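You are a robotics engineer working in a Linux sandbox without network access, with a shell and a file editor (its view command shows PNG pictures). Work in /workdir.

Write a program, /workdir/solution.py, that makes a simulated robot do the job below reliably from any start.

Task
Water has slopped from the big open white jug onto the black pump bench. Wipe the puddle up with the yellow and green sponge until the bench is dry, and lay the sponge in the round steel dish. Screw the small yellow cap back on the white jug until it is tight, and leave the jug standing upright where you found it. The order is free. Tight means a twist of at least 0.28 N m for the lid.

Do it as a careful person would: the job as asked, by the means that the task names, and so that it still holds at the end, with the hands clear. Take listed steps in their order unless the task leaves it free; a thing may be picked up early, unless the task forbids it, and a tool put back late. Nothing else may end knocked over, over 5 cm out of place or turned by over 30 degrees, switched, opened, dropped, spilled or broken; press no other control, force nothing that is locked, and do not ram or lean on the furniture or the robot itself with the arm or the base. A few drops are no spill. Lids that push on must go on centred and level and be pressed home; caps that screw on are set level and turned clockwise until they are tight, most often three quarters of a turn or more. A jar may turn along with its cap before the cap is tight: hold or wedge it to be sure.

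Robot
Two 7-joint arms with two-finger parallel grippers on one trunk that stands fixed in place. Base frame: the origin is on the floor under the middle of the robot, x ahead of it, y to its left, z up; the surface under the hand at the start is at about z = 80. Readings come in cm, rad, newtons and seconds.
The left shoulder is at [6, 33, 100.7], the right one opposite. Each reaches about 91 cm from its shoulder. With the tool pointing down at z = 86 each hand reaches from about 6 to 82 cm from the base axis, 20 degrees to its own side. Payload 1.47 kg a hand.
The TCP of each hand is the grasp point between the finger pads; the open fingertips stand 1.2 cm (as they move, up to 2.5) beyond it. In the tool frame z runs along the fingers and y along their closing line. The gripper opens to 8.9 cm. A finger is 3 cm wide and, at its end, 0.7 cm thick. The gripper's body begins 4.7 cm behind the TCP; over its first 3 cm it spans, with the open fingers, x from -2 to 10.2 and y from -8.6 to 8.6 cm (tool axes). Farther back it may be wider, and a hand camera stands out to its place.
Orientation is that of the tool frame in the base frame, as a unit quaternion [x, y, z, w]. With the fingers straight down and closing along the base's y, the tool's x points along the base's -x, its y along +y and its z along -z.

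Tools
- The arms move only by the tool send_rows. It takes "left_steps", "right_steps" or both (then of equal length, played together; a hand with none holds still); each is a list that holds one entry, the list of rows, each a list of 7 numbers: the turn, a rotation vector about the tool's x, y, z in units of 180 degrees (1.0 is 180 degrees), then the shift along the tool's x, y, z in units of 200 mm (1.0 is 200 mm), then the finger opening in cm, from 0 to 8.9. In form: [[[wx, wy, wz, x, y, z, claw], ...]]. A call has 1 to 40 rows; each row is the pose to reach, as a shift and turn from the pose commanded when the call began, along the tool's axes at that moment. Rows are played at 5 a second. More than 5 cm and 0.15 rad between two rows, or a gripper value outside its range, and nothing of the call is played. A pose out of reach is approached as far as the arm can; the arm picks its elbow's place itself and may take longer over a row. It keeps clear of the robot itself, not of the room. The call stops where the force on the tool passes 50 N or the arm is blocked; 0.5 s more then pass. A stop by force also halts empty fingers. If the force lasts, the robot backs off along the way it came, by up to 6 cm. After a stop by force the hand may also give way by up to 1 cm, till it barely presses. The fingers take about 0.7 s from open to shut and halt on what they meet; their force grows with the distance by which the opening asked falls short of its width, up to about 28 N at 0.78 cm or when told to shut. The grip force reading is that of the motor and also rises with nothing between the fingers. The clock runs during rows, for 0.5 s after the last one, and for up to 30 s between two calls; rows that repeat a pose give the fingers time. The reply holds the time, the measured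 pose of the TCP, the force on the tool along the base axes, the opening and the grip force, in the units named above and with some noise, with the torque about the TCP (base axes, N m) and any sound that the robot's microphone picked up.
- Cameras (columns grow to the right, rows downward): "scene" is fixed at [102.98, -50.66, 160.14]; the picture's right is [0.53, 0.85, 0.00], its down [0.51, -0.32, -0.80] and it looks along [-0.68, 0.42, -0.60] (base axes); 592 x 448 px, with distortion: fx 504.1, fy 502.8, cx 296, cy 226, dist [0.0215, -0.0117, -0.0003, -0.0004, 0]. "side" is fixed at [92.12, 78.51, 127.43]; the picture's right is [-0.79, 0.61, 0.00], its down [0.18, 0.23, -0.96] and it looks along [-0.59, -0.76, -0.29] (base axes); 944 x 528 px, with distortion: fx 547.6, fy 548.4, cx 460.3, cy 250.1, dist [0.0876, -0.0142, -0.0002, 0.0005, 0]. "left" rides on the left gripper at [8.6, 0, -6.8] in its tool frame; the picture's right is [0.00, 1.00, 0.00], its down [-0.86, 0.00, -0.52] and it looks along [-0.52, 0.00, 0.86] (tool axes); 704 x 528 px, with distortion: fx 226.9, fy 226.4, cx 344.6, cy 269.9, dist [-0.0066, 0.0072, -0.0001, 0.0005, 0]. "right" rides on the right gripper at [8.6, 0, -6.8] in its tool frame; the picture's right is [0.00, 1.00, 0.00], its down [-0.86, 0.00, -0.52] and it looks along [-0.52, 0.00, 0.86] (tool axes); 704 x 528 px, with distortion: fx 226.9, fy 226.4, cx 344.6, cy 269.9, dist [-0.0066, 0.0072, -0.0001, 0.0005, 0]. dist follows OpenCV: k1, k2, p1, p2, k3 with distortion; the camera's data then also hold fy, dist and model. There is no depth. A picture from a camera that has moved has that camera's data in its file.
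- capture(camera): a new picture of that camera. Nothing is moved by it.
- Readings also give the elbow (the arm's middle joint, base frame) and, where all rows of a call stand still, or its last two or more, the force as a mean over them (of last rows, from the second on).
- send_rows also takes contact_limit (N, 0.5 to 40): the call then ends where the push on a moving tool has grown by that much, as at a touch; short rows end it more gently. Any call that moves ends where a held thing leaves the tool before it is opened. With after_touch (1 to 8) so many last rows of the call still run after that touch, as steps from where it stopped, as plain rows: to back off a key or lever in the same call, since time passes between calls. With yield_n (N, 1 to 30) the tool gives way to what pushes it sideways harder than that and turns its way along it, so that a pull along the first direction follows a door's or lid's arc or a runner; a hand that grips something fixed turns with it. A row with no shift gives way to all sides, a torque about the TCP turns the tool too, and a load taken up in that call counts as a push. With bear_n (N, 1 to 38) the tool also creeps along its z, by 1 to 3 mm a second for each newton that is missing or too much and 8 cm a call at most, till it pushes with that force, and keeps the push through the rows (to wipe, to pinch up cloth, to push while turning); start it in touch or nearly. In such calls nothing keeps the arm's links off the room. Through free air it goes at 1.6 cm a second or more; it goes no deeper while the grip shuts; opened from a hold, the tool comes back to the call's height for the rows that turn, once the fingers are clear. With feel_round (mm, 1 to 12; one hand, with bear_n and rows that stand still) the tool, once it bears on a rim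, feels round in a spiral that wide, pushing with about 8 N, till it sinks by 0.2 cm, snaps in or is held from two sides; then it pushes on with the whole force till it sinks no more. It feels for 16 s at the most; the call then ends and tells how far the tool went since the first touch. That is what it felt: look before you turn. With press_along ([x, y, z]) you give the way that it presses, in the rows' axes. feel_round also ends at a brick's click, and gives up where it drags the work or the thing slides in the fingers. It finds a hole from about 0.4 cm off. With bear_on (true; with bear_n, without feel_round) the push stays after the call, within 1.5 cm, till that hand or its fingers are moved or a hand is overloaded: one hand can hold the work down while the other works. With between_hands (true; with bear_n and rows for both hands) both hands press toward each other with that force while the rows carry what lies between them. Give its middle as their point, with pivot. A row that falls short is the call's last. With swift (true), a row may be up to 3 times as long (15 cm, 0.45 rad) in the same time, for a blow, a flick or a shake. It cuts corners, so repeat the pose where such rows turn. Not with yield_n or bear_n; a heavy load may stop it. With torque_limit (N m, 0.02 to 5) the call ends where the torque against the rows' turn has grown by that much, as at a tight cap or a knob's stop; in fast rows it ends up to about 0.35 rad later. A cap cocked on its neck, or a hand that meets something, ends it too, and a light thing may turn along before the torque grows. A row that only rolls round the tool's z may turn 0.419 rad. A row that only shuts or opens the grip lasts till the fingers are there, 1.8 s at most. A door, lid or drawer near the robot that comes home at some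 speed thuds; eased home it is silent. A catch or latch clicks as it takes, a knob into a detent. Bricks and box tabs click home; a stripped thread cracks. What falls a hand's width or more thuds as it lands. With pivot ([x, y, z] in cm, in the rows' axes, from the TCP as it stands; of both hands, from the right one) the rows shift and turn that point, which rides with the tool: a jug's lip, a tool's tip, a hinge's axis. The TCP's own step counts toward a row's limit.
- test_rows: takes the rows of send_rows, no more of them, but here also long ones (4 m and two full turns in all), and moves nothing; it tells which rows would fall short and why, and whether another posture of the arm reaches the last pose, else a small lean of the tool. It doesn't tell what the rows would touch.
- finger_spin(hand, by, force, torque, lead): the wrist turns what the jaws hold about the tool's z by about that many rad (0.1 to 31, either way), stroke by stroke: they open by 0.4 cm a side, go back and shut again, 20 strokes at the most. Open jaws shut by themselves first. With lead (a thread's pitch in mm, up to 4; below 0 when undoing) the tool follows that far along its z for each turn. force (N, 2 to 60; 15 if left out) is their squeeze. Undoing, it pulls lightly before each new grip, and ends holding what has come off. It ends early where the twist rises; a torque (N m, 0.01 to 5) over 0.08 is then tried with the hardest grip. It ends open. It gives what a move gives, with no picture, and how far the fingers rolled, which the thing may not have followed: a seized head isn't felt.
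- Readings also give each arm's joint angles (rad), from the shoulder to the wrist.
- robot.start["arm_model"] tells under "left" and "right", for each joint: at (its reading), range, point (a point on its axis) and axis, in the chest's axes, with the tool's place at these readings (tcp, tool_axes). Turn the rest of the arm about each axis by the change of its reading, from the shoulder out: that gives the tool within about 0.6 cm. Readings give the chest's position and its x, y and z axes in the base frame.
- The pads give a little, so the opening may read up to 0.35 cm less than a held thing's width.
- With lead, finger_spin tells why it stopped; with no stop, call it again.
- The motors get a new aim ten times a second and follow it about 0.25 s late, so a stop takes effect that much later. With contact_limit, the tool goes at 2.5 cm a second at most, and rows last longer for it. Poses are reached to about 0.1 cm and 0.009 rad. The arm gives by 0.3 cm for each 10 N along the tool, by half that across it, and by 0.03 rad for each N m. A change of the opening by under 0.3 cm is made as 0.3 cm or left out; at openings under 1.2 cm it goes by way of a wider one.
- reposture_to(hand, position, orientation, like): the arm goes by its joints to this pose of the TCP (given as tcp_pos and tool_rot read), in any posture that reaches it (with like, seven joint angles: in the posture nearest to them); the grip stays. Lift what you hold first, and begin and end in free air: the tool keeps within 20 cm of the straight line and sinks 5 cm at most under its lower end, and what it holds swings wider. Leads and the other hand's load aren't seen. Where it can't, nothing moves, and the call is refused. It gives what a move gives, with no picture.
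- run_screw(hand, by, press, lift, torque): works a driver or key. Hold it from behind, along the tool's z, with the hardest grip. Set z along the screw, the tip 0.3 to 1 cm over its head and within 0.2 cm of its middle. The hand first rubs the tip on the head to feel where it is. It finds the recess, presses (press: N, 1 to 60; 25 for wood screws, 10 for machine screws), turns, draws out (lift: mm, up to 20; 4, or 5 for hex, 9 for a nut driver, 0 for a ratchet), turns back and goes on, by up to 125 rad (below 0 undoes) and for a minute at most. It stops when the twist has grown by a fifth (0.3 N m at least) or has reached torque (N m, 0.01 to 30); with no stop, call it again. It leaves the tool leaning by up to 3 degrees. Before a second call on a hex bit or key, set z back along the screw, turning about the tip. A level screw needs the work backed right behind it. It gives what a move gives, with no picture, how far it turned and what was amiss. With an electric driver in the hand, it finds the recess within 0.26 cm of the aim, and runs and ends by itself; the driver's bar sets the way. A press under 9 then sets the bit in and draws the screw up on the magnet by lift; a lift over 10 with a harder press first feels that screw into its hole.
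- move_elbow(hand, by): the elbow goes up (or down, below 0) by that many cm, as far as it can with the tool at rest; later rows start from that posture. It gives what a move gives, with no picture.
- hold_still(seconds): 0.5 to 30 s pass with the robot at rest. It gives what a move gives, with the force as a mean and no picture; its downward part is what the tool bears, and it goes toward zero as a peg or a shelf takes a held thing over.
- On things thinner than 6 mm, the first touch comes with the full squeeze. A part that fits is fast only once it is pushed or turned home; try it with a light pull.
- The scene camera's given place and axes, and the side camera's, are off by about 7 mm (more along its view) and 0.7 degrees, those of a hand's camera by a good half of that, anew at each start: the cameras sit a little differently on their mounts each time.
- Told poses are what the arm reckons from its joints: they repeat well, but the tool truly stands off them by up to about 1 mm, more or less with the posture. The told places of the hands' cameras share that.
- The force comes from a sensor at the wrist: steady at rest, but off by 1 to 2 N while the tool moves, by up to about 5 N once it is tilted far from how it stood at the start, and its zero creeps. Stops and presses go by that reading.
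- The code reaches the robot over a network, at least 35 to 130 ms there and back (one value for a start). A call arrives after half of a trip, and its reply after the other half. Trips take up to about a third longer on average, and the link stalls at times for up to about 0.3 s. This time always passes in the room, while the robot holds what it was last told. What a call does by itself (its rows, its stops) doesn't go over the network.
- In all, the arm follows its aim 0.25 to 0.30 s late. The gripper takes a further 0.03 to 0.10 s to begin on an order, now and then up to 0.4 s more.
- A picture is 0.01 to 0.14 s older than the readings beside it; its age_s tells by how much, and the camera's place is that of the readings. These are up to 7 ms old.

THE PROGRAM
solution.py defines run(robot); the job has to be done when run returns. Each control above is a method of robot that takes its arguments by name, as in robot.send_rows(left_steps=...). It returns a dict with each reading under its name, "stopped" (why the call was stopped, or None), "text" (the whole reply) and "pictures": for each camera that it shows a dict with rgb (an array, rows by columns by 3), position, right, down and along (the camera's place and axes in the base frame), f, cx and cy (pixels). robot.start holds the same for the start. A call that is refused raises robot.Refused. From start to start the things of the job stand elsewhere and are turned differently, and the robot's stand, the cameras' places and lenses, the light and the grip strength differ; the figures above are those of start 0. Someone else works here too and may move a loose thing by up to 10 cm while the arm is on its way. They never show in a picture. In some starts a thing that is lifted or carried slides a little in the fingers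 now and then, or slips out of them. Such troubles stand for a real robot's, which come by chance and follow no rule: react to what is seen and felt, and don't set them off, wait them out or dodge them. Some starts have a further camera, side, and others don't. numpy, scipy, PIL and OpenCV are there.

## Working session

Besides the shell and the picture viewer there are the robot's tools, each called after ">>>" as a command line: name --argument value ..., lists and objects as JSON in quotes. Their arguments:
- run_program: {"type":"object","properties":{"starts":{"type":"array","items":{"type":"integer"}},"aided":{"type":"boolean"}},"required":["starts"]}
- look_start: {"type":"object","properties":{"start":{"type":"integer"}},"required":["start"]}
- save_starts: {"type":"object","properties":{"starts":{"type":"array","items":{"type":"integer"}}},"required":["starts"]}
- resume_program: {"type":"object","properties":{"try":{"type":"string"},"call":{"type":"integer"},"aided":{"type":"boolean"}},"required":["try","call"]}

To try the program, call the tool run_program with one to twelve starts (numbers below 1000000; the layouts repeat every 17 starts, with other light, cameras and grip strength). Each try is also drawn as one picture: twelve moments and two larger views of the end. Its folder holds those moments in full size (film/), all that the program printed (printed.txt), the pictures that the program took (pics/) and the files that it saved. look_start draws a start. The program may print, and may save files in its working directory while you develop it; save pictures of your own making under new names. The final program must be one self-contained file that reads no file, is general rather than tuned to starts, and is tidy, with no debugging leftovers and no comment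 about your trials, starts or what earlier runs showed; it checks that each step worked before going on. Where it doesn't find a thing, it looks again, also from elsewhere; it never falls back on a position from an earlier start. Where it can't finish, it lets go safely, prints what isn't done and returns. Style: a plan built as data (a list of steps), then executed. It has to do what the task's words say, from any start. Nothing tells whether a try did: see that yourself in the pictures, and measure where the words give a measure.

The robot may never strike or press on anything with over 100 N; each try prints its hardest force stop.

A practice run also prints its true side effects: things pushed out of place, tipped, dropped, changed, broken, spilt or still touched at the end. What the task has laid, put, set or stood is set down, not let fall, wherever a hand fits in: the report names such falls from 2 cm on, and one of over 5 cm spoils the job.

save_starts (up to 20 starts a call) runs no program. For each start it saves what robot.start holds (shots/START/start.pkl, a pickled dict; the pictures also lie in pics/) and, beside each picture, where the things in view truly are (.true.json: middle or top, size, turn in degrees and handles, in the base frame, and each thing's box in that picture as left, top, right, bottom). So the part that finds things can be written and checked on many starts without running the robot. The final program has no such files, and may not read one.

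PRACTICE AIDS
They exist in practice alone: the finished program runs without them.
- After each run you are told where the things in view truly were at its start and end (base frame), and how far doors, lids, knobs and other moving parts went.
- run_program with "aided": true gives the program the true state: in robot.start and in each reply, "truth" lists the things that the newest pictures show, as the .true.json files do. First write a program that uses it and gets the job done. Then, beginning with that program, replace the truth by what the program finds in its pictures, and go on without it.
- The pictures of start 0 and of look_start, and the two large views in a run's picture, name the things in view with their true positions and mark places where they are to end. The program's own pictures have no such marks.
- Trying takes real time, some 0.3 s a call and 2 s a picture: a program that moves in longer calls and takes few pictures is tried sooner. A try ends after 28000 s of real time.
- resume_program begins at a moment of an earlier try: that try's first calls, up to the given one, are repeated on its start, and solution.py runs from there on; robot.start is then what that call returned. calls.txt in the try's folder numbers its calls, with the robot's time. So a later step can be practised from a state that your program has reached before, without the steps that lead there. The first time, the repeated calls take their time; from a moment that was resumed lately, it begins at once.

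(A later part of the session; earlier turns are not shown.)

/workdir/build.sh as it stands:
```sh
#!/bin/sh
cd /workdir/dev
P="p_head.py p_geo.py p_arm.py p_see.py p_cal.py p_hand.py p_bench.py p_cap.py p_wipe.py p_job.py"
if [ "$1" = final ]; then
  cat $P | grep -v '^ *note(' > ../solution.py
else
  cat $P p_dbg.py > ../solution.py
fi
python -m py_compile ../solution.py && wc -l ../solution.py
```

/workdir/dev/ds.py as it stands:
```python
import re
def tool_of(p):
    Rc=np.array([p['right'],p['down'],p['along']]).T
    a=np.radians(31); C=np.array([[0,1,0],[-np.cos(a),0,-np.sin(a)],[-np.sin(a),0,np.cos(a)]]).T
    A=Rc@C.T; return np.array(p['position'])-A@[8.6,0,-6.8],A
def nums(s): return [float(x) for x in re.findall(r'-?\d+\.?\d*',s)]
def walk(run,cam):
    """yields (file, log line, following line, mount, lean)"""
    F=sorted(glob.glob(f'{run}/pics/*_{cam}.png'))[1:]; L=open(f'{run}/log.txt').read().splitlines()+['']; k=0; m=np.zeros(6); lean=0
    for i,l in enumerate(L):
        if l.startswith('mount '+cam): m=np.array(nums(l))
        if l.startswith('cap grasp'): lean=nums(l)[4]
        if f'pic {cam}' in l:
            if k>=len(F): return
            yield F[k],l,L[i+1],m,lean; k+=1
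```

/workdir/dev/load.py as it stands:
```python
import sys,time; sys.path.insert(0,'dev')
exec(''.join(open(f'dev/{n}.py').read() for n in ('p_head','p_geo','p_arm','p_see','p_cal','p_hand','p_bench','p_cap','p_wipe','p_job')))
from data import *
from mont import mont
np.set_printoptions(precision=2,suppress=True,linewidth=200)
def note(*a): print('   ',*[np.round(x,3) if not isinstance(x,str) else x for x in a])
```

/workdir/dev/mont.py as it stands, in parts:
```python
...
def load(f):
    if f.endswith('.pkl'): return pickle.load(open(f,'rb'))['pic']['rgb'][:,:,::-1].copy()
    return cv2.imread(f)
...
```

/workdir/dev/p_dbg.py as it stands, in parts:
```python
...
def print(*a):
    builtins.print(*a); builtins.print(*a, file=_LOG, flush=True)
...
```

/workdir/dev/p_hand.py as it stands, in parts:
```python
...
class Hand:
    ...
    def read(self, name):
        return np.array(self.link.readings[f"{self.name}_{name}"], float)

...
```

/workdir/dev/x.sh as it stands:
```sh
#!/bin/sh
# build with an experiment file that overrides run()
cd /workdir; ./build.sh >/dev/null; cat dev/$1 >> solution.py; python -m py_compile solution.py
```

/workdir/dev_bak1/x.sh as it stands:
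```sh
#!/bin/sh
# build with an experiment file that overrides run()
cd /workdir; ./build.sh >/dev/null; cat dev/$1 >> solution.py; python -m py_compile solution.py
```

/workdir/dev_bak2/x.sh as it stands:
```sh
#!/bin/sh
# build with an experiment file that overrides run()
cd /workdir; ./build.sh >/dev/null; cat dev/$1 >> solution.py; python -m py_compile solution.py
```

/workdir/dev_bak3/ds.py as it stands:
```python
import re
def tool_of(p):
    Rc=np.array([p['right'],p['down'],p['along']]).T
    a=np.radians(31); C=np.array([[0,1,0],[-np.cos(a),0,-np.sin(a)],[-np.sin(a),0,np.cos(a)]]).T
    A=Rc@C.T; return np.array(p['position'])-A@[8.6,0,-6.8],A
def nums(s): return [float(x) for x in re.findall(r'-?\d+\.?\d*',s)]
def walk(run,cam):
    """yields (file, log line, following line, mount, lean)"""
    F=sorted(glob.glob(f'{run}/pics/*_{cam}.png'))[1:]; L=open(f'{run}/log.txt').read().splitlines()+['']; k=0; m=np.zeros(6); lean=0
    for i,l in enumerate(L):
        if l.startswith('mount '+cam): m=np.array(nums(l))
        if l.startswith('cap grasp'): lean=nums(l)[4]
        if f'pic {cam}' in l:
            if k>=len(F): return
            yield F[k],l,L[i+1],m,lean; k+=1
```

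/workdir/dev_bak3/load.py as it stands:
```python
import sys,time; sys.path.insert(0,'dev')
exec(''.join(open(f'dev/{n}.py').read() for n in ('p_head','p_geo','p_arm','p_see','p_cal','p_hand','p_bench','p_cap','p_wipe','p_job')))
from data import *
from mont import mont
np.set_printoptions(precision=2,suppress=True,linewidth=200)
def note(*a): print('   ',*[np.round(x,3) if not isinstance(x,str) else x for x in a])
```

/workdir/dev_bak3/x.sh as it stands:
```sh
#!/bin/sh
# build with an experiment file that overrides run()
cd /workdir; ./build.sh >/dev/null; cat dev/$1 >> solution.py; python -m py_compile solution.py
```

```bash
cd /workdir && grep -v -E '^twist|^wipe' runs/023_start45/log.txt | cut -c1-210 | head -130
```

```text
OFFSET cap [-3.436  9.391]
OFFSET sponge [ 1.154 -9.933]
OFFSET dish [-2.541 -9.672]
OFFSET jug [9.843 1.765]
== measure the jug 0.0
  [3] pic right [52.67, -63.34, 116.2] ('sponge', [40.2, -22.9, 81.6], None, None) ('steel ', [44.2, 19.2, 82.1], 72.0, 0) ('water ', [47.4, -56.5, 93.4], 14.0, 0)
mouth [ 47.922 -56.322] 1.0 1.837 0.458
Trouble while trying to measure the jug: the jug is not to be seen where it was.
== measure the jug 7.5
  [5] pic scene None
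  [7] pic left [37.98, 13.96, 123.97]
  [10] pic right [37.93, -21.91, 123.87] ('lid', [52.0, -24.0, 81.1], 90.0, 0)
looked for jug [ 46.  -58.4]
  [13] pic right [41.42, -65.65, 116.23]
mouth [ 47.558 -56.45 ] 1.0 2.038 0.903
  [15] pic right [43.3, -63.94, 116.36]
mouth [ 47.588 -56.404] 1.0 1.983 1.0
  [17] pic right [51.81, -48.88, 116.27]
mouth [ 47.066 -56.487] 1.0 1.976 1.0
jug [ 47.327 -56.445] 18.335
== pick up the cap 30.9
  [19] pic right [48.21, -14.18, 103.89]
cap [ 51.844 -23.406] 2.437 1.0
cap grasp [ 51.844 -23.406  82.75   -1.396   0.   ] 1.5 15.463
  [21] pic right [51.89, -23.43, 89.26]
mount right [-0.325  0.184 -0.314 -0.009  0.004  0.   ]
cap [ 51.874 -24.   ] 2.441 1.0
hollow -0.042
width 4.75 27.3 [ 51.92 -24.01  82.78] [ 1.337  0.517 -1.194  2.194  0.651  0.855 -2.012]
OFFSET mouth [-8.439  3.216]
== set the cap on the neck 47.8
  [27] pic right [38.78, -53.23, 111.87] INHAND [0.03, 0.02, 1.67] 0
arc [0.11  0.273] 0.342 0.003
  [29] pic right [34.43, -60.52, 116.29] INHAND [0.06, 0.04, 1.69] 0
mouth [ 47.196 -56.409] 0.973 1.842 0.347
Trouble while trying to set the cap on the neck: the jug is not to be seen where it was.
== measure the jug 53.6
  [31] pic scene None ('lid', [28.1, -40.0, 122.6], 135.0, 0)
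  [33] pic left [46.01, 41.99, 118.12]
  [36] pic right [46.03, -64.03, 118.97] INHAND [-0.01, 0.07, 1.57] 0
looked for jug [ 45.2 -56.8]
  [39] pic right [40.64, -64.29, 116.25] INHAND [0.03, 0.05, 1.55] 0
mouth [ 47.536 -56.432] 1.0 2.034 0.917
  [41] pic right [43.31, -63.91, 116.35] INHAND [-0.0, -0.01, 1.55] 0
mouth [ 47.57  -56.393] 1.0 1.984 1.0
  [43] pic right [51.82, -48.9, 116.27] INHAND [-0.04, -0.07, 0.87] 0
mouth [ 47.098 -56.549] 1.0 1.978 1.0
jug [ 47.334 -56.471] 20.626
== set the cap on the neck 77.2
  [45] pic right [47.29, -56.43, 111.88] INHAND [-0.08, -0.08, 0.18] 0
arc [ 0.015 -0.098] 0.021 0.057
held [-0.728 -0.057 -1.254  0.641] 1.088
  [47] t=82.4 stopped in row 3 (right hand): the force on the tool changed by as much as was asked
set [ 47.398 -56.597 107.284] [-0.8 -0.9  0.1] [ 0.06 -0.03 -0.01]
  [48] t=83.5 stopped in row 3 (right hand): the force on the tool changed by as much as was asked
set [ 47.398 -56.597 107.284] [-1.  -0.9  0.1] [ 0.04 -0.07  0.03]
  [49] t=91.9 stopped in row 3 (right hand): it sank and bears again, or is held from two sides the right tool went since the first touch: [-0.44, -0.24, 0.0] stopped in row 3 (right hand): it sank and bears ag
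set [ 46.962 -56.818 107.284] [ 0.7 -3.6  1.1] [-0.03 -0.11  0.05]
Trouble while trying to set the cap on the neck: the cap did not go over the neck.
== measure the jug 93.4
  [52] pic right [51.52, -49.04, 116.28] INHAND [-0.07, -0.05, 0.18] 0
mouth [ 47.094 -56.535] 1.0 1.977 0.986
  [54] pic right [42.86, -63.97, 116.29] INHAND [0.08, 0.0, -0.71] 0
mouth [ 47.59  -56.403] 1.0 1.991 0.944
jug [ 47.342 -56.469] 20.626
== set the cap on the neck 101.2
  [56] pic right [47.34, -56.45, 111.86] INHAND [0.07, 0.03, -0.74] 0
arc [-0.098  0.049] 0.017 0.081
held [-1.295 -0.106  1.226 -0.693] 0.407
Trouble while trying to set the cap on the neck: the cap did not meet the neck.
== measure the jug 110.0
  [61] pic right [43.08, -64.0, 116.28] INHAND [0.01, 0.02, -1.32] 0
mouth [ 47.585 -56.411] 1.0 1.988 1.0
  [63] pic right [51.8, -48.81, 116.29] INHAND [-0.0, 0.01, -1.31] 0
mouth [ 47.101 -56.511] 1.0 1.975 1.0
jug [ 47.343 -56.461] 18.335
== set the cap on the neck 117.9
  [65] pic right [47.26, -56.49, 111.86] INHAND [-0.02, -0.05, -1.24] 0
arc [ 0.001 -0.126] 0.012 0.058
held [-6.807  0.294  3.972 -2.425] 0.792
  [66] t=122.9 stopped in row 12 (right hand): the force on the tool passed its limit at 55 N (the readings are from after the stop)
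Trouble while trying to set the cap on the neck: the right hand did not reach [ 48.  -56.1  97.9]: stopped in row 12 (right hand): the force on the tool passed its limit at 55 N (the readings are from after the
== measure the jug 124.6
  [69] pic right [51.63, -48.96, 116.31] ('water ', [47.7, -56.7, 93.4], 10.0, 0) INHAND [-1.7, -0.03, -0.89] 81
mouth [ 47.396 -56.695] 1.0 1.988 1.0
  [71] pic right [43.12, -64.2, 116.29] INHAND [-1.63, -0.01, -0.8] 81
mouth [ 47.901 -56.567] 1.0 1.991 0.986
jug [ 47.648 -56.631] 13.751
== set the cap on the neck 133.6
  [73] pic right [47.64, -56.52, 111.95] INHAND [-1.7, -0.05, -0.85] 82
arc [-0.081  0.054] 0.017 0.078
held [-0.886  1.246 -1.294 -1.684] 3.204
  [76] t=144.9 stopped in row 10 (right hand): the force on the tool changed by as much as was asked
put down -0.39
The fingers are empty: the cap does not sit well in the fingers.
  [81] pic right [47.69, -56.67, 114.0] ('lid', [52.9, -25.2, 82.4], 10.0, 90)
Trouble while trying to set the cap on the neck: the cap is not on the neck.
== pick up the cap 153.9
  [83] pic right [51.98, -23.96, 103.78]
cap [ 52.384 -25.1  ] 2.512 0.264
Trouble while trying to pick up the cap: the cap is not to be seen where it was.
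== pick up the cap 159.4
  [86] pic scene None
  [88] pic left [38.0, 14.01, 123.98]
  [91] pic right [37.94, -21.91, 123.95]
looked for cap [ 53.2 -25.2]
  [94] pic right [53.28, -25.24, 103.76]
cap [ 52.504 -25.188] 2.493 0.25
Trouble while trying to pick up the cap: the cap is not to be seen where it was.
== pick up the cap 180.6
  [97] pic scene None
  [99] pic left [45.97, 42.09, 118.0]
  [102] pic right [45.95, -63.98, 118.96]
looked for cap [ 52.8 -24.4]
  [105] pic right [52.74, -24.21, 103.9]
cap [ 52.967 -25.091] 2.568 0.278
Trouble while trying to pick up the cap: the cap is not to be seen where it was.
== pick up the cap 205.4
  [108] pic scene None
  [110] pic left [51.95, 15.89, 114.15]
  [113] pic right [61.02, -38.2, 114.98]
looked for cap [ 53.2 -24.8]
  [116] pic right [53.23, -24.85, 103.75]
cap [ 53.017 -25.081] 2.505 0.25
Trouble while trying to pick up the cap: the cap is not to be seen where it was.
== pick up the cap 229.5
  [119] pic scene None
  [121] pic left [34.17, -3.95, 117.94]
  [124] pic right [32.0, -50.07, 117.98]
looked for cap [ 53.2 -24.8]
```

```bash
cd /workdir && grep -v -E '^twist|^wipe' runs/023_start55/log.txt | cut -c1-210 | head -50; for s in 46 47 48 49 50 51 52 32; do echo == $s; grep -E 'OFFSET|^mouth|^jug|^arc|Trouble|looked' runs/023_start$s/log.txt | cut -c1-130; done
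```

```text
OFFSET cap [-8.307 -5.567]
OFFSET sponge [ 5.316 -8.47 ]
OFFSET dish [ 9.409 -3.386]
OFFSET jug [ 6.869 -7.267]
== measure the jug 0.0
  [3] pic right [56.19, -45.47, 116.29] ('sponge', [53.3, -14.2, 81.6], None, None) ('steel ', [55.4, 41.7, 82.1], 131.0, 0) ('water ', [51.7, -30.0, 93.4], -10.0, 0) ('lid', [62.0, -19.0, 81.1], 90.0, 0)
mouth [ 51.91  -30.302] 0.76 1.905 0.389
Trouble while trying to measure the jug: the jug is not to be seen where it was.
== measure the jug 6.3
  [5] pic scene None
  [7] pic left [37.95, 13.96, 124.06]
  [10] pic right [37.96, -21.91, 124.06]
looked for jug [ 49.6 -29.6]
  [13] pic right [50.3, -38.29, 116.26]
mouth [ 51.986 -30.074] 1.0 2.083 0.847
  [15] pic right [52.58, -38.6, 116.31]
mouth [ 51.994 -30.072] 1.0 2.034 1.0
  [17] pic right [51.38, -21.47, 116.2]
mouth [ 51.588 -29.782] 1.0 2.026 0.958
jug [ 51.791 -29.927] 2.292
== pick up the cap 28.3
Trouble while trying to pick up the cap: the cap is out of reach.
== pick up the cap 28.3
  [19] pic scene None
  [21] pic left [38.02, 14.04, 124.07]
  [24] pic right [37.96, -22.0, 123.94]
looked for cap [ 61.6 -18.4]
  [27] pic right [61.88, -18.15, 103.99]
cap [ 62.048 -19.223] 2.486 1.0
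cap grasp [ 62.554 -18.931  83.153  -2.618  -0.4  ] 1.269 3.14
  [29] t=52.7 stopped in row 4 (right hand): the arm was blocked
Trouble while trying to pick up the cap: the right hand did not reach [ 62.6 -18.9  89.7]: stopped in row 4 (right hand): the arm was blocked; the commanded pose is now the measured one.
== pick up the cap 54.6
  [33] pic right [62.44, -19.03, 103.81] ('water ', [51.8, -29.9, 93.4], -9.0, 0)
cap [ 61.972 -19.244] 2.487 1.0
cap grasp [ 62.478 -18.952  83.153  -2.618  -0.4  ] 1.133 3.064
  [35] t=59.8 stopped in row 7 (right hand): the arm was blocked
Trouble while trying to pick up the cap: the right hand did not reach [ 62.5 -19.   89.7]: stopped in row 7 (right hand): the arm was blocked; the commanded pose is now the measured one.
== pick up the cap 61.9
  [40] pic right [62.27, -18.96, 97.94]
cap [ 62.001 -19.232] 2.462 1.0
cap grasp [ 62.507 -18.94   83.153  -2.618  -0.4  ] 1.216 3.094
  [41] t=65.5 stopped in row 4 (right hand): the arm was blocked (forearm on something outside)
Trouble while trying to pick up the cap: the right hand did not reach [ 62.5 -18.9  89.7]: stopped in row 4 (right hand): the arm was blocked (forearm on something outside); the commanded pose is now the measur
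Could not back off: the right hand did not reach [ 62.5 -19.   99. ]: None.
== pick up the cap 67.3
  [45] pic right [61.94, -18.69, 104.25] ('water ', [51.9, -30.0, 93.4], -9.0, 0)
cap [ 62.221 -19.115] 2.418 1.0
cap grasp [ 62.221 -18.715  83.067  -1.571  -0.27 ] 1.5 2.412
  [47] pic right [62.21, -18.63, 89.52]
== 46
OFFSET cap [-0.765 -9.971]
OFFSET sponge [-7.73   6.344]
OFFSET dish [ 7.976 -6.031]
OFFSET jug [ 4.09  -9.126]
mouth [ 49.895 -44.795] 0.39 1.542 0.25
Trouble while trying to measure the jug: the jug is not to be seen where it was.
looked for jug [ 50.  -43.6]
mouth [ 50.014 -42.729] 1.0 2.044 0.819
mouth [ 50.018 -42.721] 1.0 2.031 0.875
mouth [ 49.758 -42.685] 1.0 2.032 0.806
jug [ 49.888 -42.703] 103.132
OFFSET mouth [-3.675 -1.148]
arc [-0.107  0.657] 0.127 0.002
mouth [ 49.985 -42.739] 1.0 2.092 0.861
mouth [ 50.009 -42.712] 1.0 2.039 0.889
mouth [ 49.766 -42.675] 1.0 2.031 0.792
jug [ 49.887 -42.693] 103.132
== 47
OFFSET cap [ 9.984 -0.561]
OFFSET sponge [-9.217  3.879]
OFFSET dish [ 0.504 -9.987]
OFFSET jug [-8.821  4.711]
mouth [ 44.748 -35.087] 1.0 1.979 0.958
mouth [ 45.072 -35.414] 1.0 1.923 0.931
mouth [ 44.589 -35.119] 1.0 1.927 0.958
jug [ 44.83  -35.266] 25.21
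OFFSET mouth [5.085 3.291]
arc [ 0.072 -0.197] 0.352 0.001
mouth [ 45.426 -35.186] 1.0 1.796 0.653
mouth [ 45.115 -35.44 ] 1.0 1.924 0.972
mouth [ 44.588 -35.133] 1.0 1.928 0.958
mouth [ 44.555 -35.118] 1.0 1.938 0.931
jug [ 44.835 -35.279] 25.21
== 48
OFFSET cap [9.145 4.046]
OFFSET sponge [-9.733  2.297]
OFFSET dish [9.727 2.32 ]
OFFSET jug [-8.417  5.4  ]
mouth [ 48.146 -43.025] 0.933 2.037 1.0
mouth [ 48.384 -43.012] 1.0 1.989 1.0
mouth [ 48.805 -43.668] 1.0 2.01 0.958
mouth [ 48.775 -43.713] 1.0 1.974 0.931
jug [ 48.58  -43.362] 36.669
OFFSET mouth [6.425 6.934]
arc [-0.627 -0.272] 0.3 0.016
mouth [ 48.434 -42.816] 1.0 1.891 0.472
Trouble while trying to set the cap on the neck: the jug is not to be seen where it was.
looked for jug [ 48.  -44.8]
mouth [ 48.439 -43.063] 1.0 2.019 0.917
mouth [ 48.384 -43.004] 1.0 1.987 1.0
mouth [ 48.788 -43.679] 1.0 2.008 1.0
jug [ 48.586 -43.342] 38.961
arc [-0.005 -0.017] 0.016 0.055
== 49
OFFSET cap [ 8.943 -4.475]
OFFSET sponge [9.782 2.078]
OFFSET dish [-2.071 -9.783]
OFFSET jug [-6.676  7.445]
mouth [ 41.148 -53.003] 0.856 1.968 0.583
mouth [ 41.329 -53.209] 1.0 1.982 0.847
mouth [ 41.692 -53.115] 1.0 1.99 0.958
jug [ 41.511 -53.162] 80.214
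OFFSET mouth [-8.109 -4.437]
arc [-0.158  0.041] 0.304 0.012
mouth [ 37.754 -57.516] 0.55 1.701 0.333
Trouble while trying to set the cap on the neck: the jug is not to be seen where it was.
looked for jug [ 42.8 -51.6]
mouth [ 41.413 -53.149] 1.0 1.944 0.792
mouth [ 41.33  -53.201] 1.0 1.979 0.903
mouth [ 41.676 -53.102] 1.0 1.989 0.917
jug [ 41.503 -53.151] 82.506
arc [-0.031  0.093] 0.019 0.066
== 50
OFFSET cap [9.651 2.62 ]
OFFSET sponge [-9.879 -1.551]
OFFSET dish [-6.127 -7.903]
OFFSET jug [ 4.977 -8.673]
mouth [ 42.107 -40.183] 0.63 1.874 0.333
Trouble while trying to measure the jug: the jug is not to be seen where it was.
looked for jug [ 41.6 -39.2]
mouth [ 41.858 -39.11 ] 1.0 1.93 0.819
mouth [ 41.478 -38.364] 0.971 1.923 0.736
mouth [ 41.476 -38.303] 1.0 1.923 0.819
jug [ 41.667 -38.706] 100.841
OFFSET mouth [ 6.578 -6.864]
arc [-0.606  0.351] 0.082 0.033
mouth [ 42.147 -39.673] 0.916 1.739 0.611
mouth [ 41.893 -39.164] 1.0 1.933 0.778
mouth [ 41.495 -38.363] 0.968 1.928 0.736
mouth [ 41.473 -38.306] 1.0 1.927 0.806
jug [ 41.683 -38.735] 98.549
== 51
OFFSET cap [-0.24  -9.997]
OFFSET sponge [-5.071 -8.619]
OFFSET dish [4.489 8.936]
OFFSET jug [4.905 8.714]
mouth [ 49.542 -44.043] 1.0 1.933 0.472
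Trouble while trying to measure the jug: the jug is not to be seen where it was.
looked for jug [ 48.  -44.4]
mouth [ 49.633 -43.993] 1.0 2.122 0.889
mouth [ 49.595 -43.973] 1.0 2.095 0.958
mouth [ 49.176 -43.653] 1.0 2.087 0.944
jug [ 49.386 -43.813] 13.751
OFFSET mouth [-6.249 -7.585]
arc [ 0.074 -0.575] 0.108 0.063
mouth [ 38.996 -54.791] 0.489 2.071 0.278
Trouble while trying to set the cap on the neck: the jug is not to be seen where it was.
looked for jug [ 48.  -44.4]
mouth [ 49.625 -44.019] 1.0 2.132 0.889
mouth [ 49.585 -43.995] 1.0 2.091 0.931
mouth [ 49.207 -43.65 ] 1.0 2.09 0.889
jug [ 49.396 -43.823] 13.751
arc [-0.013 -0.01 ] 0.016 0.058
Trouble while trying to lay the sponge in the dish: the dish is not to be seen where it was.
looked for dish [48.4 39.2]
== 52
OFFSET cap [-9.898  1.422]
OFFSET sponge [8.507 5.256]
OFFSET dish [-9.976  0.688]
OFFSET jug [-5.91  -8.067]
mouth [ 43.127 -36.355] 0.458 1.878 0.264
Trouble while trying to measure the jug: the jug is not to be seen where it was.
looked for jug [ 47.6 -31.2]
mouth [ 47.034 -31.273] 0.998 1.958 0.986
mouth [ 47.009 -31.245] 1.0 1.963 0.903
jug [ 47.022 -31.259] 16.043
OFFSET mouth [ 1.922 -8.357]
arc [-0.226  0.259] 0.275 0.029
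mouth [ 41.876 -53.792] 0.432 1.591 0.514
Trouble while trying to set the cap on the neck: the jug is not to be seen where it was.
looked for jug [ 47.2 -32. ]
mouth [ 47.002 -31.305] 1.0 1.969 0.847
mouth [ 47.013 -31.258] 1.0 1.958 0.931
mouth [ 47.026 -31.269] 1.0 1.973 0.875
jug [ 47.02  -31.263] 13.751
arc [-0.06  -0.121] 0.022 0.067
== 32
OFFSET cap [-2.233  9.748]
OFFSET sponge [9.88  1.547]
OFFSET dish [-7.003 -7.138]
OFFSET jug [-2.629 -9.648]
mouth [ 38.5   -58.455] 0.346 1.792 0.278
Trouble while trying to measure the jug: the jug is not to be seen where it was.
looked for jug [ 41.6 -52.8]
mouth [ 41.451 -53.075] 1.0 2.052 0.903
mouth [ 41.407 -53.172] 1.0 2.052 0.917
jug [ 41.429 -53.124] 80.214
Trouble while trying to pick up the cap: the cap is not to be seen where it was.
looked for cap [ 52.  -18.8]
OFFSET mouth [-1.885 -4.141]
arc [-0.176  0.4  ] 0.087 0.053
mouth [ 41.456 -53.124] 0.784 2.051 0.611
mouth [ 41.466 -53.107] 1.0 2.058 0.931
mouth [ 41.403 -53.163] 1.0 2.047 0.875
jug [ 41.435 -53.135] 80.214
```

```bash
cd /workdir && grep -v -E '^twist|^wipe' runs/023_start55/log.txt | cut -c1-210 | sed -n '48,100p'; ls runs/023_start55; grep -h -E "^width|cap grasp" runs/0{15,18,19}_start4/log.txt runs/020_start38/log.txt runs/015_start21/log.txt | cut -c1-150
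```

```text
cap [ 62.221 -19.115] 2.418 1.0
cap grasp [ 62.221 -18.715  83.067  -1.571  -0.27 ] 1.5 2.412
  [47] pic right [62.21, -18.63, 89.52]
mount right [-0.095 -0.291 -0.004 -0.004 -0.007  0.006]
cap [ 62.07  -18.995] 2.437 1.0
hollow 0.017
  [49] t=76.0 stopped in row 6 (right hand): the arm was blocked (forearm on something outside)
Trouble while trying to pick up the cap: the hand met something on the way down to the cap.
== pick up the cap 77.7
  [52] pic right [62.09, -18.61, 104.11]
cap [ 62.044 -18.983] 2.43 1.0
cap grasp [ 62.044 -18.583  83.067  -1.571  -0.27 ] 1.5 2.426
  [54] pic right [62.08, -18.63, 89.56]
mount right [-0.094 -0.286 -0.023 -0.004 -0.006  0.005]
cap [ 62.078 -18.963] 2.439 1.0
hollow 0.012
  [56] t=85.7 stopped in row 6 (right hand): the arm was blocked (forearm on something outside)
Trouble while trying to pick up the cap: the hand met something on the way down to the cap.
== pick up the cap 87.3
  [59] pic right [62.41, -18.78, 104.06]
cap [ 62.038 -18.974] 2.466 1.0
cap grasp [ 62.384 -18.774  83.067  -2.618  -0.27 ] 1.269 2.431
  [61] pic right [62.35, -18.77, 89.64]
mount right [-0.183 -0.271  0.028 -0.003 -0.004  0.004]
cap [ 62.029 -18.969] 2.437 1.0
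hollow 0.11
  [63] t=97.4 stopped in row 6 (right hand): the arm was blocked (forearm on something outside)
Trouble while trying to pick up the cap: the hand met something on the way down to the cap.
== pick up the cap 99.0
  [66] pic right [62.33, -18.79, 104.08]
cap [ 62.01  -18.944] 2.465 1.0
cap grasp [ 62.356 -18.744  83.067  -2.618  -0.27 ] 1.216 2.445
  [68] pic right [62.4, -18.75, 89.58]
mount right [-0.196 -0.282 -0.    -0.004 -0.004  0.005]
cap [ 62.045 -18.963] 2.442 1.0
hollow 0.104
  [70] t=107.1 stopped in row 7 (right hand): the arm was blocked (forearm on something outside)
Trouble while trying to pick up the cap: the hand met something on the way down to the cap.
OFFSET mouth [7.322 4.637]
== draw the right hand back 108.7
== outline the puddle 114.2
  [74] pic left [52.53, 5.48, 109.93]
  [76] pic left [59.78, 6.24, 97.97]
mount left [-0.067 -0.157 -0.099 -0.005 -0.005 -0.003]
puddle [58.759  4.652] 53.04
== pick up the sponge 120.0
Trouble while trying to pick up the sponge: the sponge is out of reach.
== pick up the sponge 121.9
  [79] pic scene None
  [81] pic left [37.88, 13.97, 124.03]
  [84] pic right [38.0, -22.01, 124.01]
looked for sponge [ 53.2 -13.6]
  [87] pic left [53.29, -13.26, 104.2]
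calls.txt
film
film.png
log.txt
pics
printed.txt
solution.py
cap grasp [ 61.846 -18.759  83.05   -1.571  -0.25 ] 1.5 3.035
width 4.72 28.3 [ 61.86 -18.78  83.06] [ 0.579  0.578 -0.302  1.679 -0.087  0.977 -1.201]
width 4.84 7.1 [ 53.26 -14.38  83.44] [ 1.211  0.963 -0.724  1.18   0.618  1.208  1.681]
cap grasp [ 61.785 -18.77   83.067  -1.396  -0.27 ] 1.5 2.771
width 4.76 27.9 [ 61.89 -18.76  83.03] [ 0.585  0.56  -0.293  1.716 -0.14   0.934 -1.325]
cap grasp [55.926 -9.04  82.75  -2.269  0.   ] 1.499 4.228
width 4.72 27.6 [56.   -9.08 82.76] [ 2.808 -0.67  -2.225  1.827 -0.637  0.977 -0.012]
cap grasp [55.976 -9.127 82.75  -4.712  0.   ] 1.5 3.458
width 4.76 28.1 [56.07 -9.04 82.76] [ 2.822 -0.663 -2.243  1.824 -0.62   0.972  2.416]
cap grasp [ 61.787 -18.761  83.067  -1.396  -0.27 ] 1.5 2.605
width 4.76 28.3 [ 61.92 -18.77  83.1 ] [ 0.592  0.56  -0.304  1.717 -0.133  0.932 -1.337]
width 4.76 28.0 [51.31 -2.12 82.84] [ 0.206  0.628  0.438  2.517  0.115 -1.018 -0.298]
width 4.76 27.9 [50.61 -2.54 83.16] [ 0.045  0.661  0.623  2.543  0.176 -1.037 -0.431]
cap grasp [52.202 -1.523 82.75  -2.094  0.   ] 1.5 9.526
width 4.72 27.7 [52.33 -1.56 82.73] [ 0.813  0.475 -0.243  1.841  0.148  0.845 -0.555]
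width 4.72 28.0 [55.04 -3.09 82.99] [ 1.908  1.117 -1.258  2.278 -0.356 -0.031  1.731]
width 4.76 28.1 [54.24 -2.87 83.08] [ 1.941  1.115 -1.26   2.295 -0.309 -0.012  1.703]
cap grasp [56.485 -3.46  82.75  -2.967  0.   ] 1.5 8.193
width 4.72 27.2 [56.54 -3.41 82.76] [ 0.709  0.546 -0.209  1.723  0.14   0.881  0.272]
cap grasp [57.749 -3.767 82.75  -4.712  0.   ] 1.5 7.986
width 4.76 27.8 [57.81 -3.85 82.81] [ 0.501  0.565  0.016  1.674 -0.01   0.901  2.098]
cap grasp [ 62.117 -18.434  83.067  -1.571  -0.27 ] 1.5 2.538
width 4.72 27.5 [ 62.14 -18.62  83.08] [ 0.361  0.579 -0.028  1.642 -0.284  1.028 -1.077]
width 4.75 7.2 [ 53.36 -14.15  83.52] [ 1.227  0.972 -0.757  1.183  0.644  1.216  1.653]
cap grasp [ 62.045 -18.663  83.05   -1.92   -0.25 ] 1.1 3.146
width 4.72 27.4 [ 62.21 -18.64  83.1 ] [ 0.567  0.658 -0.318  1.538 -0.012  1.126 -0.916]
width 4.76 7.8 [ 53.3  -14.36  83.51] [ 1.251  0.99  -0.805  1.185  0.695  1.227  1.649]
```

View /workdir/runs/023_start55/film.png

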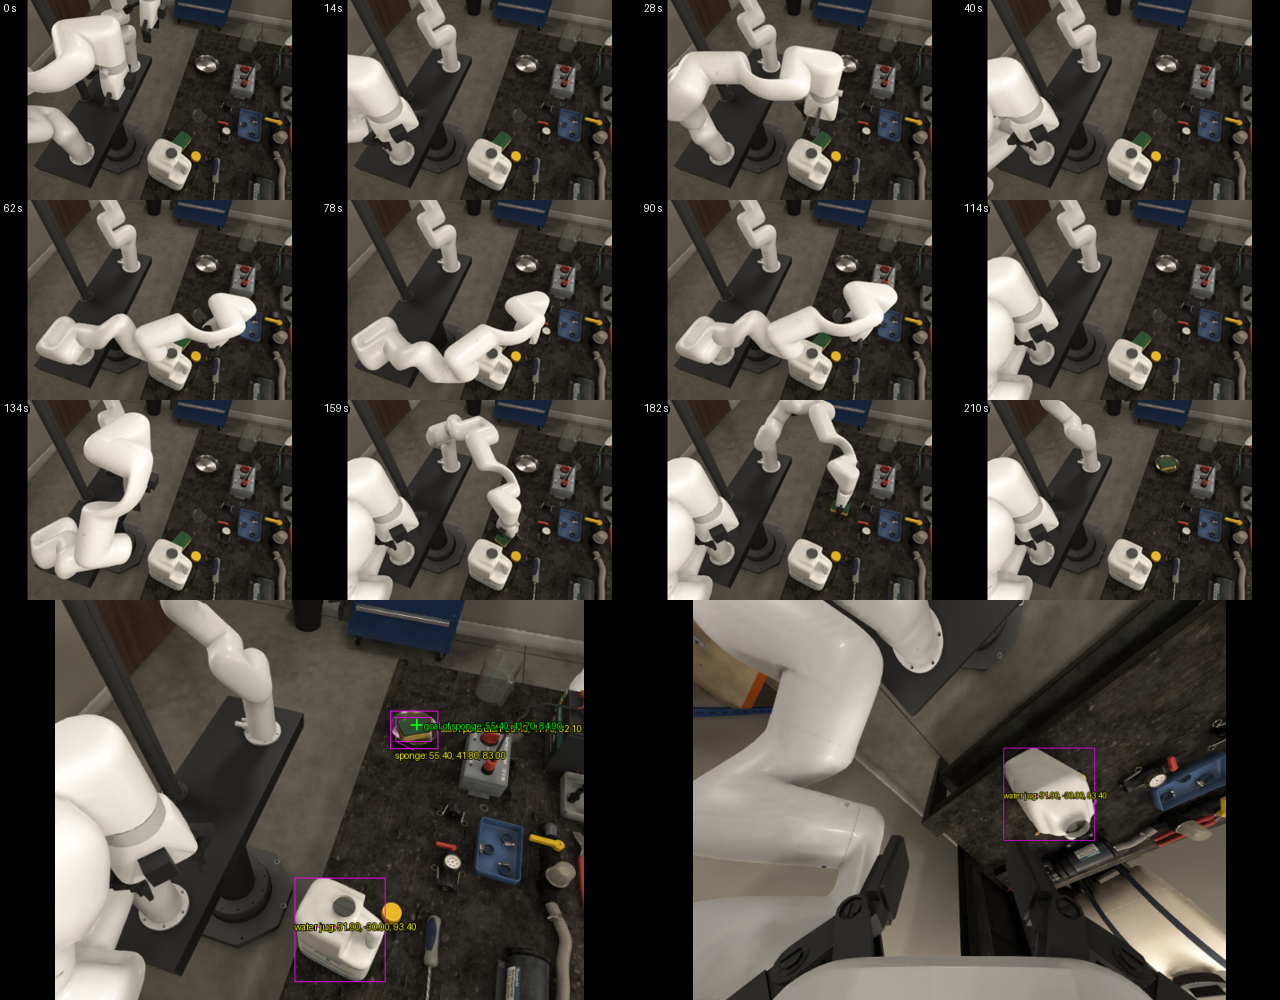

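```bash
cd /workdir && sed -n '16,34p' runs/023_start55/calls.txt; cat > dev/e13.py <<'E'

def run(robot):
    def show(r, what):
        print(what, r["clock"], r["right_tcp_pos"], r["right_joint angles"], r["right_elbow"], r["stopped"], r["right_tool_rot"])
    show(robot.start, "start")
    for by in (10, 30, 30, -5, 30):
        try:
            r = robot.move_elbow(hand="right", by=by)
            show(r, by)
            print(r["text"][:300].splitlines()[:2])
        except robot.Refused as e:
            print("refused", by, e)
E
sh dev/x.sh e13.py
```

```text
16 28.3 s send_rows
17 28.4 s capture
18 35.3 s send_rows
19 35.4 s capture
20 37.9 s send_rows
21 38.0 s capture
22 40.4 s send_rows
23 42.7 s send_rows
24 42.8 s capture
25 45.1 s send_rows
26 49.8 s send_rows
27 49.9 s capture
28 51.4 s send_rows
29 52.7 s send_rows
30 53.8 s send_rows
31 54.6 s send_rows
32 56.2 s send_rows
33 56.3 s capture
34 57.8 s send_rows
```

>>> resume_program --try "023_start55" --call 26

```text
start 55: the program ran to its end; ended at 56 s after 5 calls; force stops 0; side effects: sponge was laid on the spill, not wiped over it; picture: runs/024_start55/film.png
truly, at the start (base frame, cm): sponge middle [53.3, -14.2, 81.6]; steel parts dish middle [55.4, 41.7, 82.1], turned 131.0 degrees; water jug middle [51.7, -30.0, 93.4], turned -10.0 degrees
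truly, at the end (base frame, cm): sponge middle [53.3, -14.2, 81.6]; steel parts dish middle [55.4, 41.7, 82.1], turned 131.0 degrees; water jug middle [51.7, -30.0, 93.4], turned -10.0 degrees; lid middle [62.0, -19.0, 81.1], turned 90.0 degrees; nut driver middle [72.8, -27.8, 81.6], turned 94.0 degrees; gauge coupler first cam lever middle [71.0, -5.9, 81.8], turned to 0.0 degrees (shut 0.0, open 125.0); gauge coupler second cam lever middle [76.0, -5.7, 81.8], turned to 0.0 degrees (shut 0.0, open 125.0); test valve lever middle [71.6, 1.5, 84.5], turned to 0.0 degrees (shut 0.0, open 90.0); gauge coupler middle [73.2, -1.0, 82.7], turned -177.0 degrees; hose clamp middle [82.2, 6.1, 80.9], turned -170.0 degrees; spare clamp screw middle [85.7, 2.9, 80.9], turned to 0.0 degrees (shut 0.0, open 720.0); pump outlet clamp screw middle [83.4, -45.6, 85.5], turned to 630.0 degrees (shut 0.0, open 720.0); hose clamp middle [87.1, 1.7, 80.9], turned 100.0 degrees; dust cap second cam lever middle [69.9, 14.8, 81.8], turned to -0.0 degrees (shut 0.0, open 125.0); clamp tray middle [85.0, 6.5, 81.5], turned 90.0 degrees; dust cap first cam lever middle [74.9, 13.9, 81.8], turned to -0.0 degrees (shut 0.0, open 125.0)
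truly, parts that move: gauge coupler first cam lever turns from 0 (shut) to 125 (open) degrees: 0 at the start, 0 to 0 on the way, 0 at the end; test valve lever turns from 0 (shut) to 90 (open) degrees: 0 at the start, 0 to 0 on the way, 0 at the end; gauge coupler second cam lever turns from 0 (shut) to 125 (open) degrees: 0 at the start, 0 to 0 on the way, 0 at the end; spare clamp screw turns from 0 (shut) to 720 (open) degrees: 0 at the start, 0 to 0 on the way, 0 at the end; dust cap second cam lever turns from 0 (shut) to 125 (open) degrees: -0 at the start, -0 to -0 on the way, -0 at the end; dust cap first cam lever turns from 0 (shut) to 125 (open) degrees: -0 at the start, -0 to -0 on the way, -0 at the end; pump outlet clamp screw turns from 0 (shut) to 720 (open) degrees: 630 at the start, 630 to 630 on the way, 630 at the end
start 49.8 [61.88, -18.14, 103.99] [3.014, -1.045, -1.628, 0.714, -1.192, 2.201, -0.068] [31.98, -31.01, 115.1] None [0.93, 0.34, -0.13, 0.048]
10 51.0 [61.87, -18.22, 103.96] [3.026, -0.942, -1.911, 0.74, -0.942, 2.101, -0.112] [31.09, -30.9, 116.49] None [0.93, 0.34, -0.13, 0.048]
['clock: 51.0', 'left_tcp_pos: [29.96, 37.96, 121.91]']
30 52.0 [61.86, -18.17, 103.96] [3.047, -0.894, -2.051, 0.754, -0.826, 2.058, -0.14] [30.72, -30.59, 117.21] None [0.93, 0.34, -0.13, 0.048]
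['clock: 52.0', 'left_tcp_pos: [29.95, 38.0, 121.95]']
30 53.0 [61.86, -18.16, 103.98] [3.047, -0.894, -2.049, 0.754, -0.827, 2.058, -0.14] [30.71, -30.71, 117.19] None [0.93, 0.34, -0.129, 0.048]
['clock: 53.0', 'left_tcp_pos: [29.95, 38.0, 121.95]']
-5 54.6 [61.85, -18.09, 103.97] [3.046, -1.218, -1.155, 0.714, -1.653, 2.379, -0.037] [33.11, -30.81, 112.81] None [0.93, 0.34, -0.128, 0.048]
['clock: 54.6', 'left_tcp_pos: [29.96, 38.0, 121.95]']
30 56.3 [61.86, -18.17, 104.02] [3.046, -0.894, -2.046, 0.756, -0.827, 2.058, -0.138] [30.72, -30.7, 117.2] None [0.93, 0.34, -0.129, 0.048]
['clock: 56.3', 'left_tcp_pos: [29.95, 37.99, 121.95]']
```

```bash
cd /workdir && cat > dev/t32.py <<'E'
exec(open('dev/load.py').read()); exec(open('dev/ds.py').read())
from PIL import Image
ims=[]
for f,l,nx,m,lean in walk('runs/023_start45','right'):
    if 'INHAND' in l:
        print(f,l[:140]); 
        if any(k in l for k in ('[27]','[43]','[45]','[56]','[65]','[73]')): ims.append(np.array(Image.open(f))[200:470,200:490])
Image.fromarray(np.vstack([np.hstack(ims[:3]),np.hstack(ims[3:])])).resize((1305,810)).save('dev/v.png')
E
python dev/t32.py; cat dev/data.py; python - <<'E'
import glob,re,numpy as np
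def nums(s): return [float(x) for x in re.findall(r'-?\d+\.?\d*(?:e-?\d+)?',s)]
R={'r':[],'l':[]}
for f in sorted(glob.glob('/workdir/runs/01[4-6]_*/log.txt')+glob.glob('/workdir/runs/02[03]_*/log.txt')):
    for l in open(f):
        if l.startswith('width'):
            n=nums(l); R['r' if n[1]>15 else 'l'].append(n[5:12])
np.set_printoptions(precision=2,suppress=True)
for k,v in R.items(): print(k,len(v)); print(np.percentile(v,[0,5,25,50,75,95,100],axis=0))
E
```

```text
runs/023_start45/pics/034_right.png   [27] pic right [38.78, -53.23, 111.87] INHAND [0.03, 0.02, 1.67] 0
runs/023_start45/pics/036_right.png   [29] pic right [34.43, -60.52, 116.29] INHAND [0.06, 0.04, 1.69] 0
runs/023_start45/pics/045_right.png   [36] pic right [46.03, -64.03, 118.97] INHAND [-0.01, 0.07, 1.57] 0
runs/023_start45/pics/049_right.png   [39] pic right [40.64, -64.29, 116.25] INHAND [0.03, 0.05, 1.55] 0
runs/023_start45/pics/051_right.png   [41] pic right [43.31, -63.91, 116.35] INHAND [-0.0, -0.01, 1.55] 0
runs/023_start45/pics/054_right.png   [43] pic right [51.82, -48.9, 116.27] INHAND [-0.04, -0.07, 0.87] 0
runs/023_start45/pics/056_right.png   [45] pic right [47.29, -56.43, 111.88] INHAND [-0.08, -0.08, 0.18] 0
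runs/023_start45/pics/065_right.png   [52] pic right [51.52, -49.04, 116.28] INHAND [-0.07, -0.05, 0.18] 0
runs/023_start45/pics/068_right.png   [54] pic right [42.86, -63.97, 116.29] INHAND [0.08, 0.0, -0.71] 0
runs/023_start45/pics/070_right.png   [56] pic right [47.34, -56.45, 111.86] INHAND [0.07, 0.03, -0.74] 0
runs/023_start45/pics/076_right.png   [61] pic right [43.08, -64.0, 116.28] INHAND [0.01, 0.02, -1.32] 0
runs/023_start45/pics/079_right.png   [63] pic right [51.8, -48.81, 116.29] INHAND [-0.0, 0.01, -1.31] 0
runs/023_start45/pics/081_right.png   [65] pic right [47.26, -56.49, 111.86] INHAND [-0.02, -0.05, -1.24] 0
runs/023_start45/pics/086_right.png   [69] pic right [51.63, -48.96, 116.31] ('water ', [47.7, -56.7, 93.4], 10.0, 0) INHAND [-1.7, -0.03, -0.89] 81
runs/023_start45/pics/089_right.png   [71] pic right [43.12, -64.2, 116.29] INHAND [-1.63, -0.01, -0.8] 81
runs/023_start45/pics/091_right.png   [73] pic right [47.64, -56.52, 111.95] INHAND [-1.7, -0.05, -0.85] 82
import json,pickle,glob,numpy as np,cv2
CAP={0:(47,-14),1:(57,-14),2:(52,-24),3:(62,-29),4:(62,-19),5:(52,-19),6:(47,-24),7:(57,-19),8:(67,-14),9:(57,-19),10:(52,-19),11:(52,-24),12:(52,-14),13:(52,-19),14:(57,-19),15:(52,-19),16:(52,-24)}
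def start(s):
    d=pickle.load(open(f'shots/{s}/start.pkl','rb')); th={}
    for c in d['pictures']:
        for t in json.load(open(f'shots/{s}/pics/000_{c}.true.json'))['things']: th[t['name']]=t
    return d,th
def spyaw(t):
    c=np.array(t['corners'])[:,:2]; e=max([c[1]-c[0],c[2]-c[1]],key=np.linalg.norm); return np.arctan2(e[1],e[0])
def pic(f):
    p=json.load(open(f[:-4]+'.json')); p['rgb']=cv2.imread(f)[:,:,::-1].copy(); return p
def pics(run,cam):
    return [pic(f) for f in sorted(glob.glob(f'{run}/pics/*_{cam}.png'))]
r 54
[[-0.19 -0.9  -2.23  1.16 -0.97 -1.34 -2.01]
 [ 0.18 -0.12 -1.43  1.52 -0.39  0.64 -1.91]
 [ 0.47  0.22 -0.65  1.92 -0.12  0.73 -1.71]
 [ 0.62  0.28 -0.32  2.16  0.08  0.77 -1.41]
 [ 0.9   0.46 -0.18  2.22  0.22  0.84 -0.99]
 [ 1.79  0.78  0.1   2.48  0.53  1.12  0.83]
 [ 2.67  0.92  0.27  2.93  0.65  1.28  0.95]]
l 53
[[ 0.19 -0.17 -0.81  1.11 -0.26  0.65 -2.75]
 [ 0.28 -0.16 -0.72  1.15 -0.15  0.66 -2.64]
 [ 0.68  0.41 -0.28  1.3  -0.04  0.82 -1.59]
 [ 0.85  0.62 -0.09  1.57  0.06  0.95 -1.09]
 [ 0.97  0.78  0.1   1.91  0.16  1.07 -0.49]
 [ 1.21  0.96  0.31  2.64  0.61  1.21  1.66]
 [ 1.25  0.99  0.53  2.64  0.69  1.23  1.94]]
```

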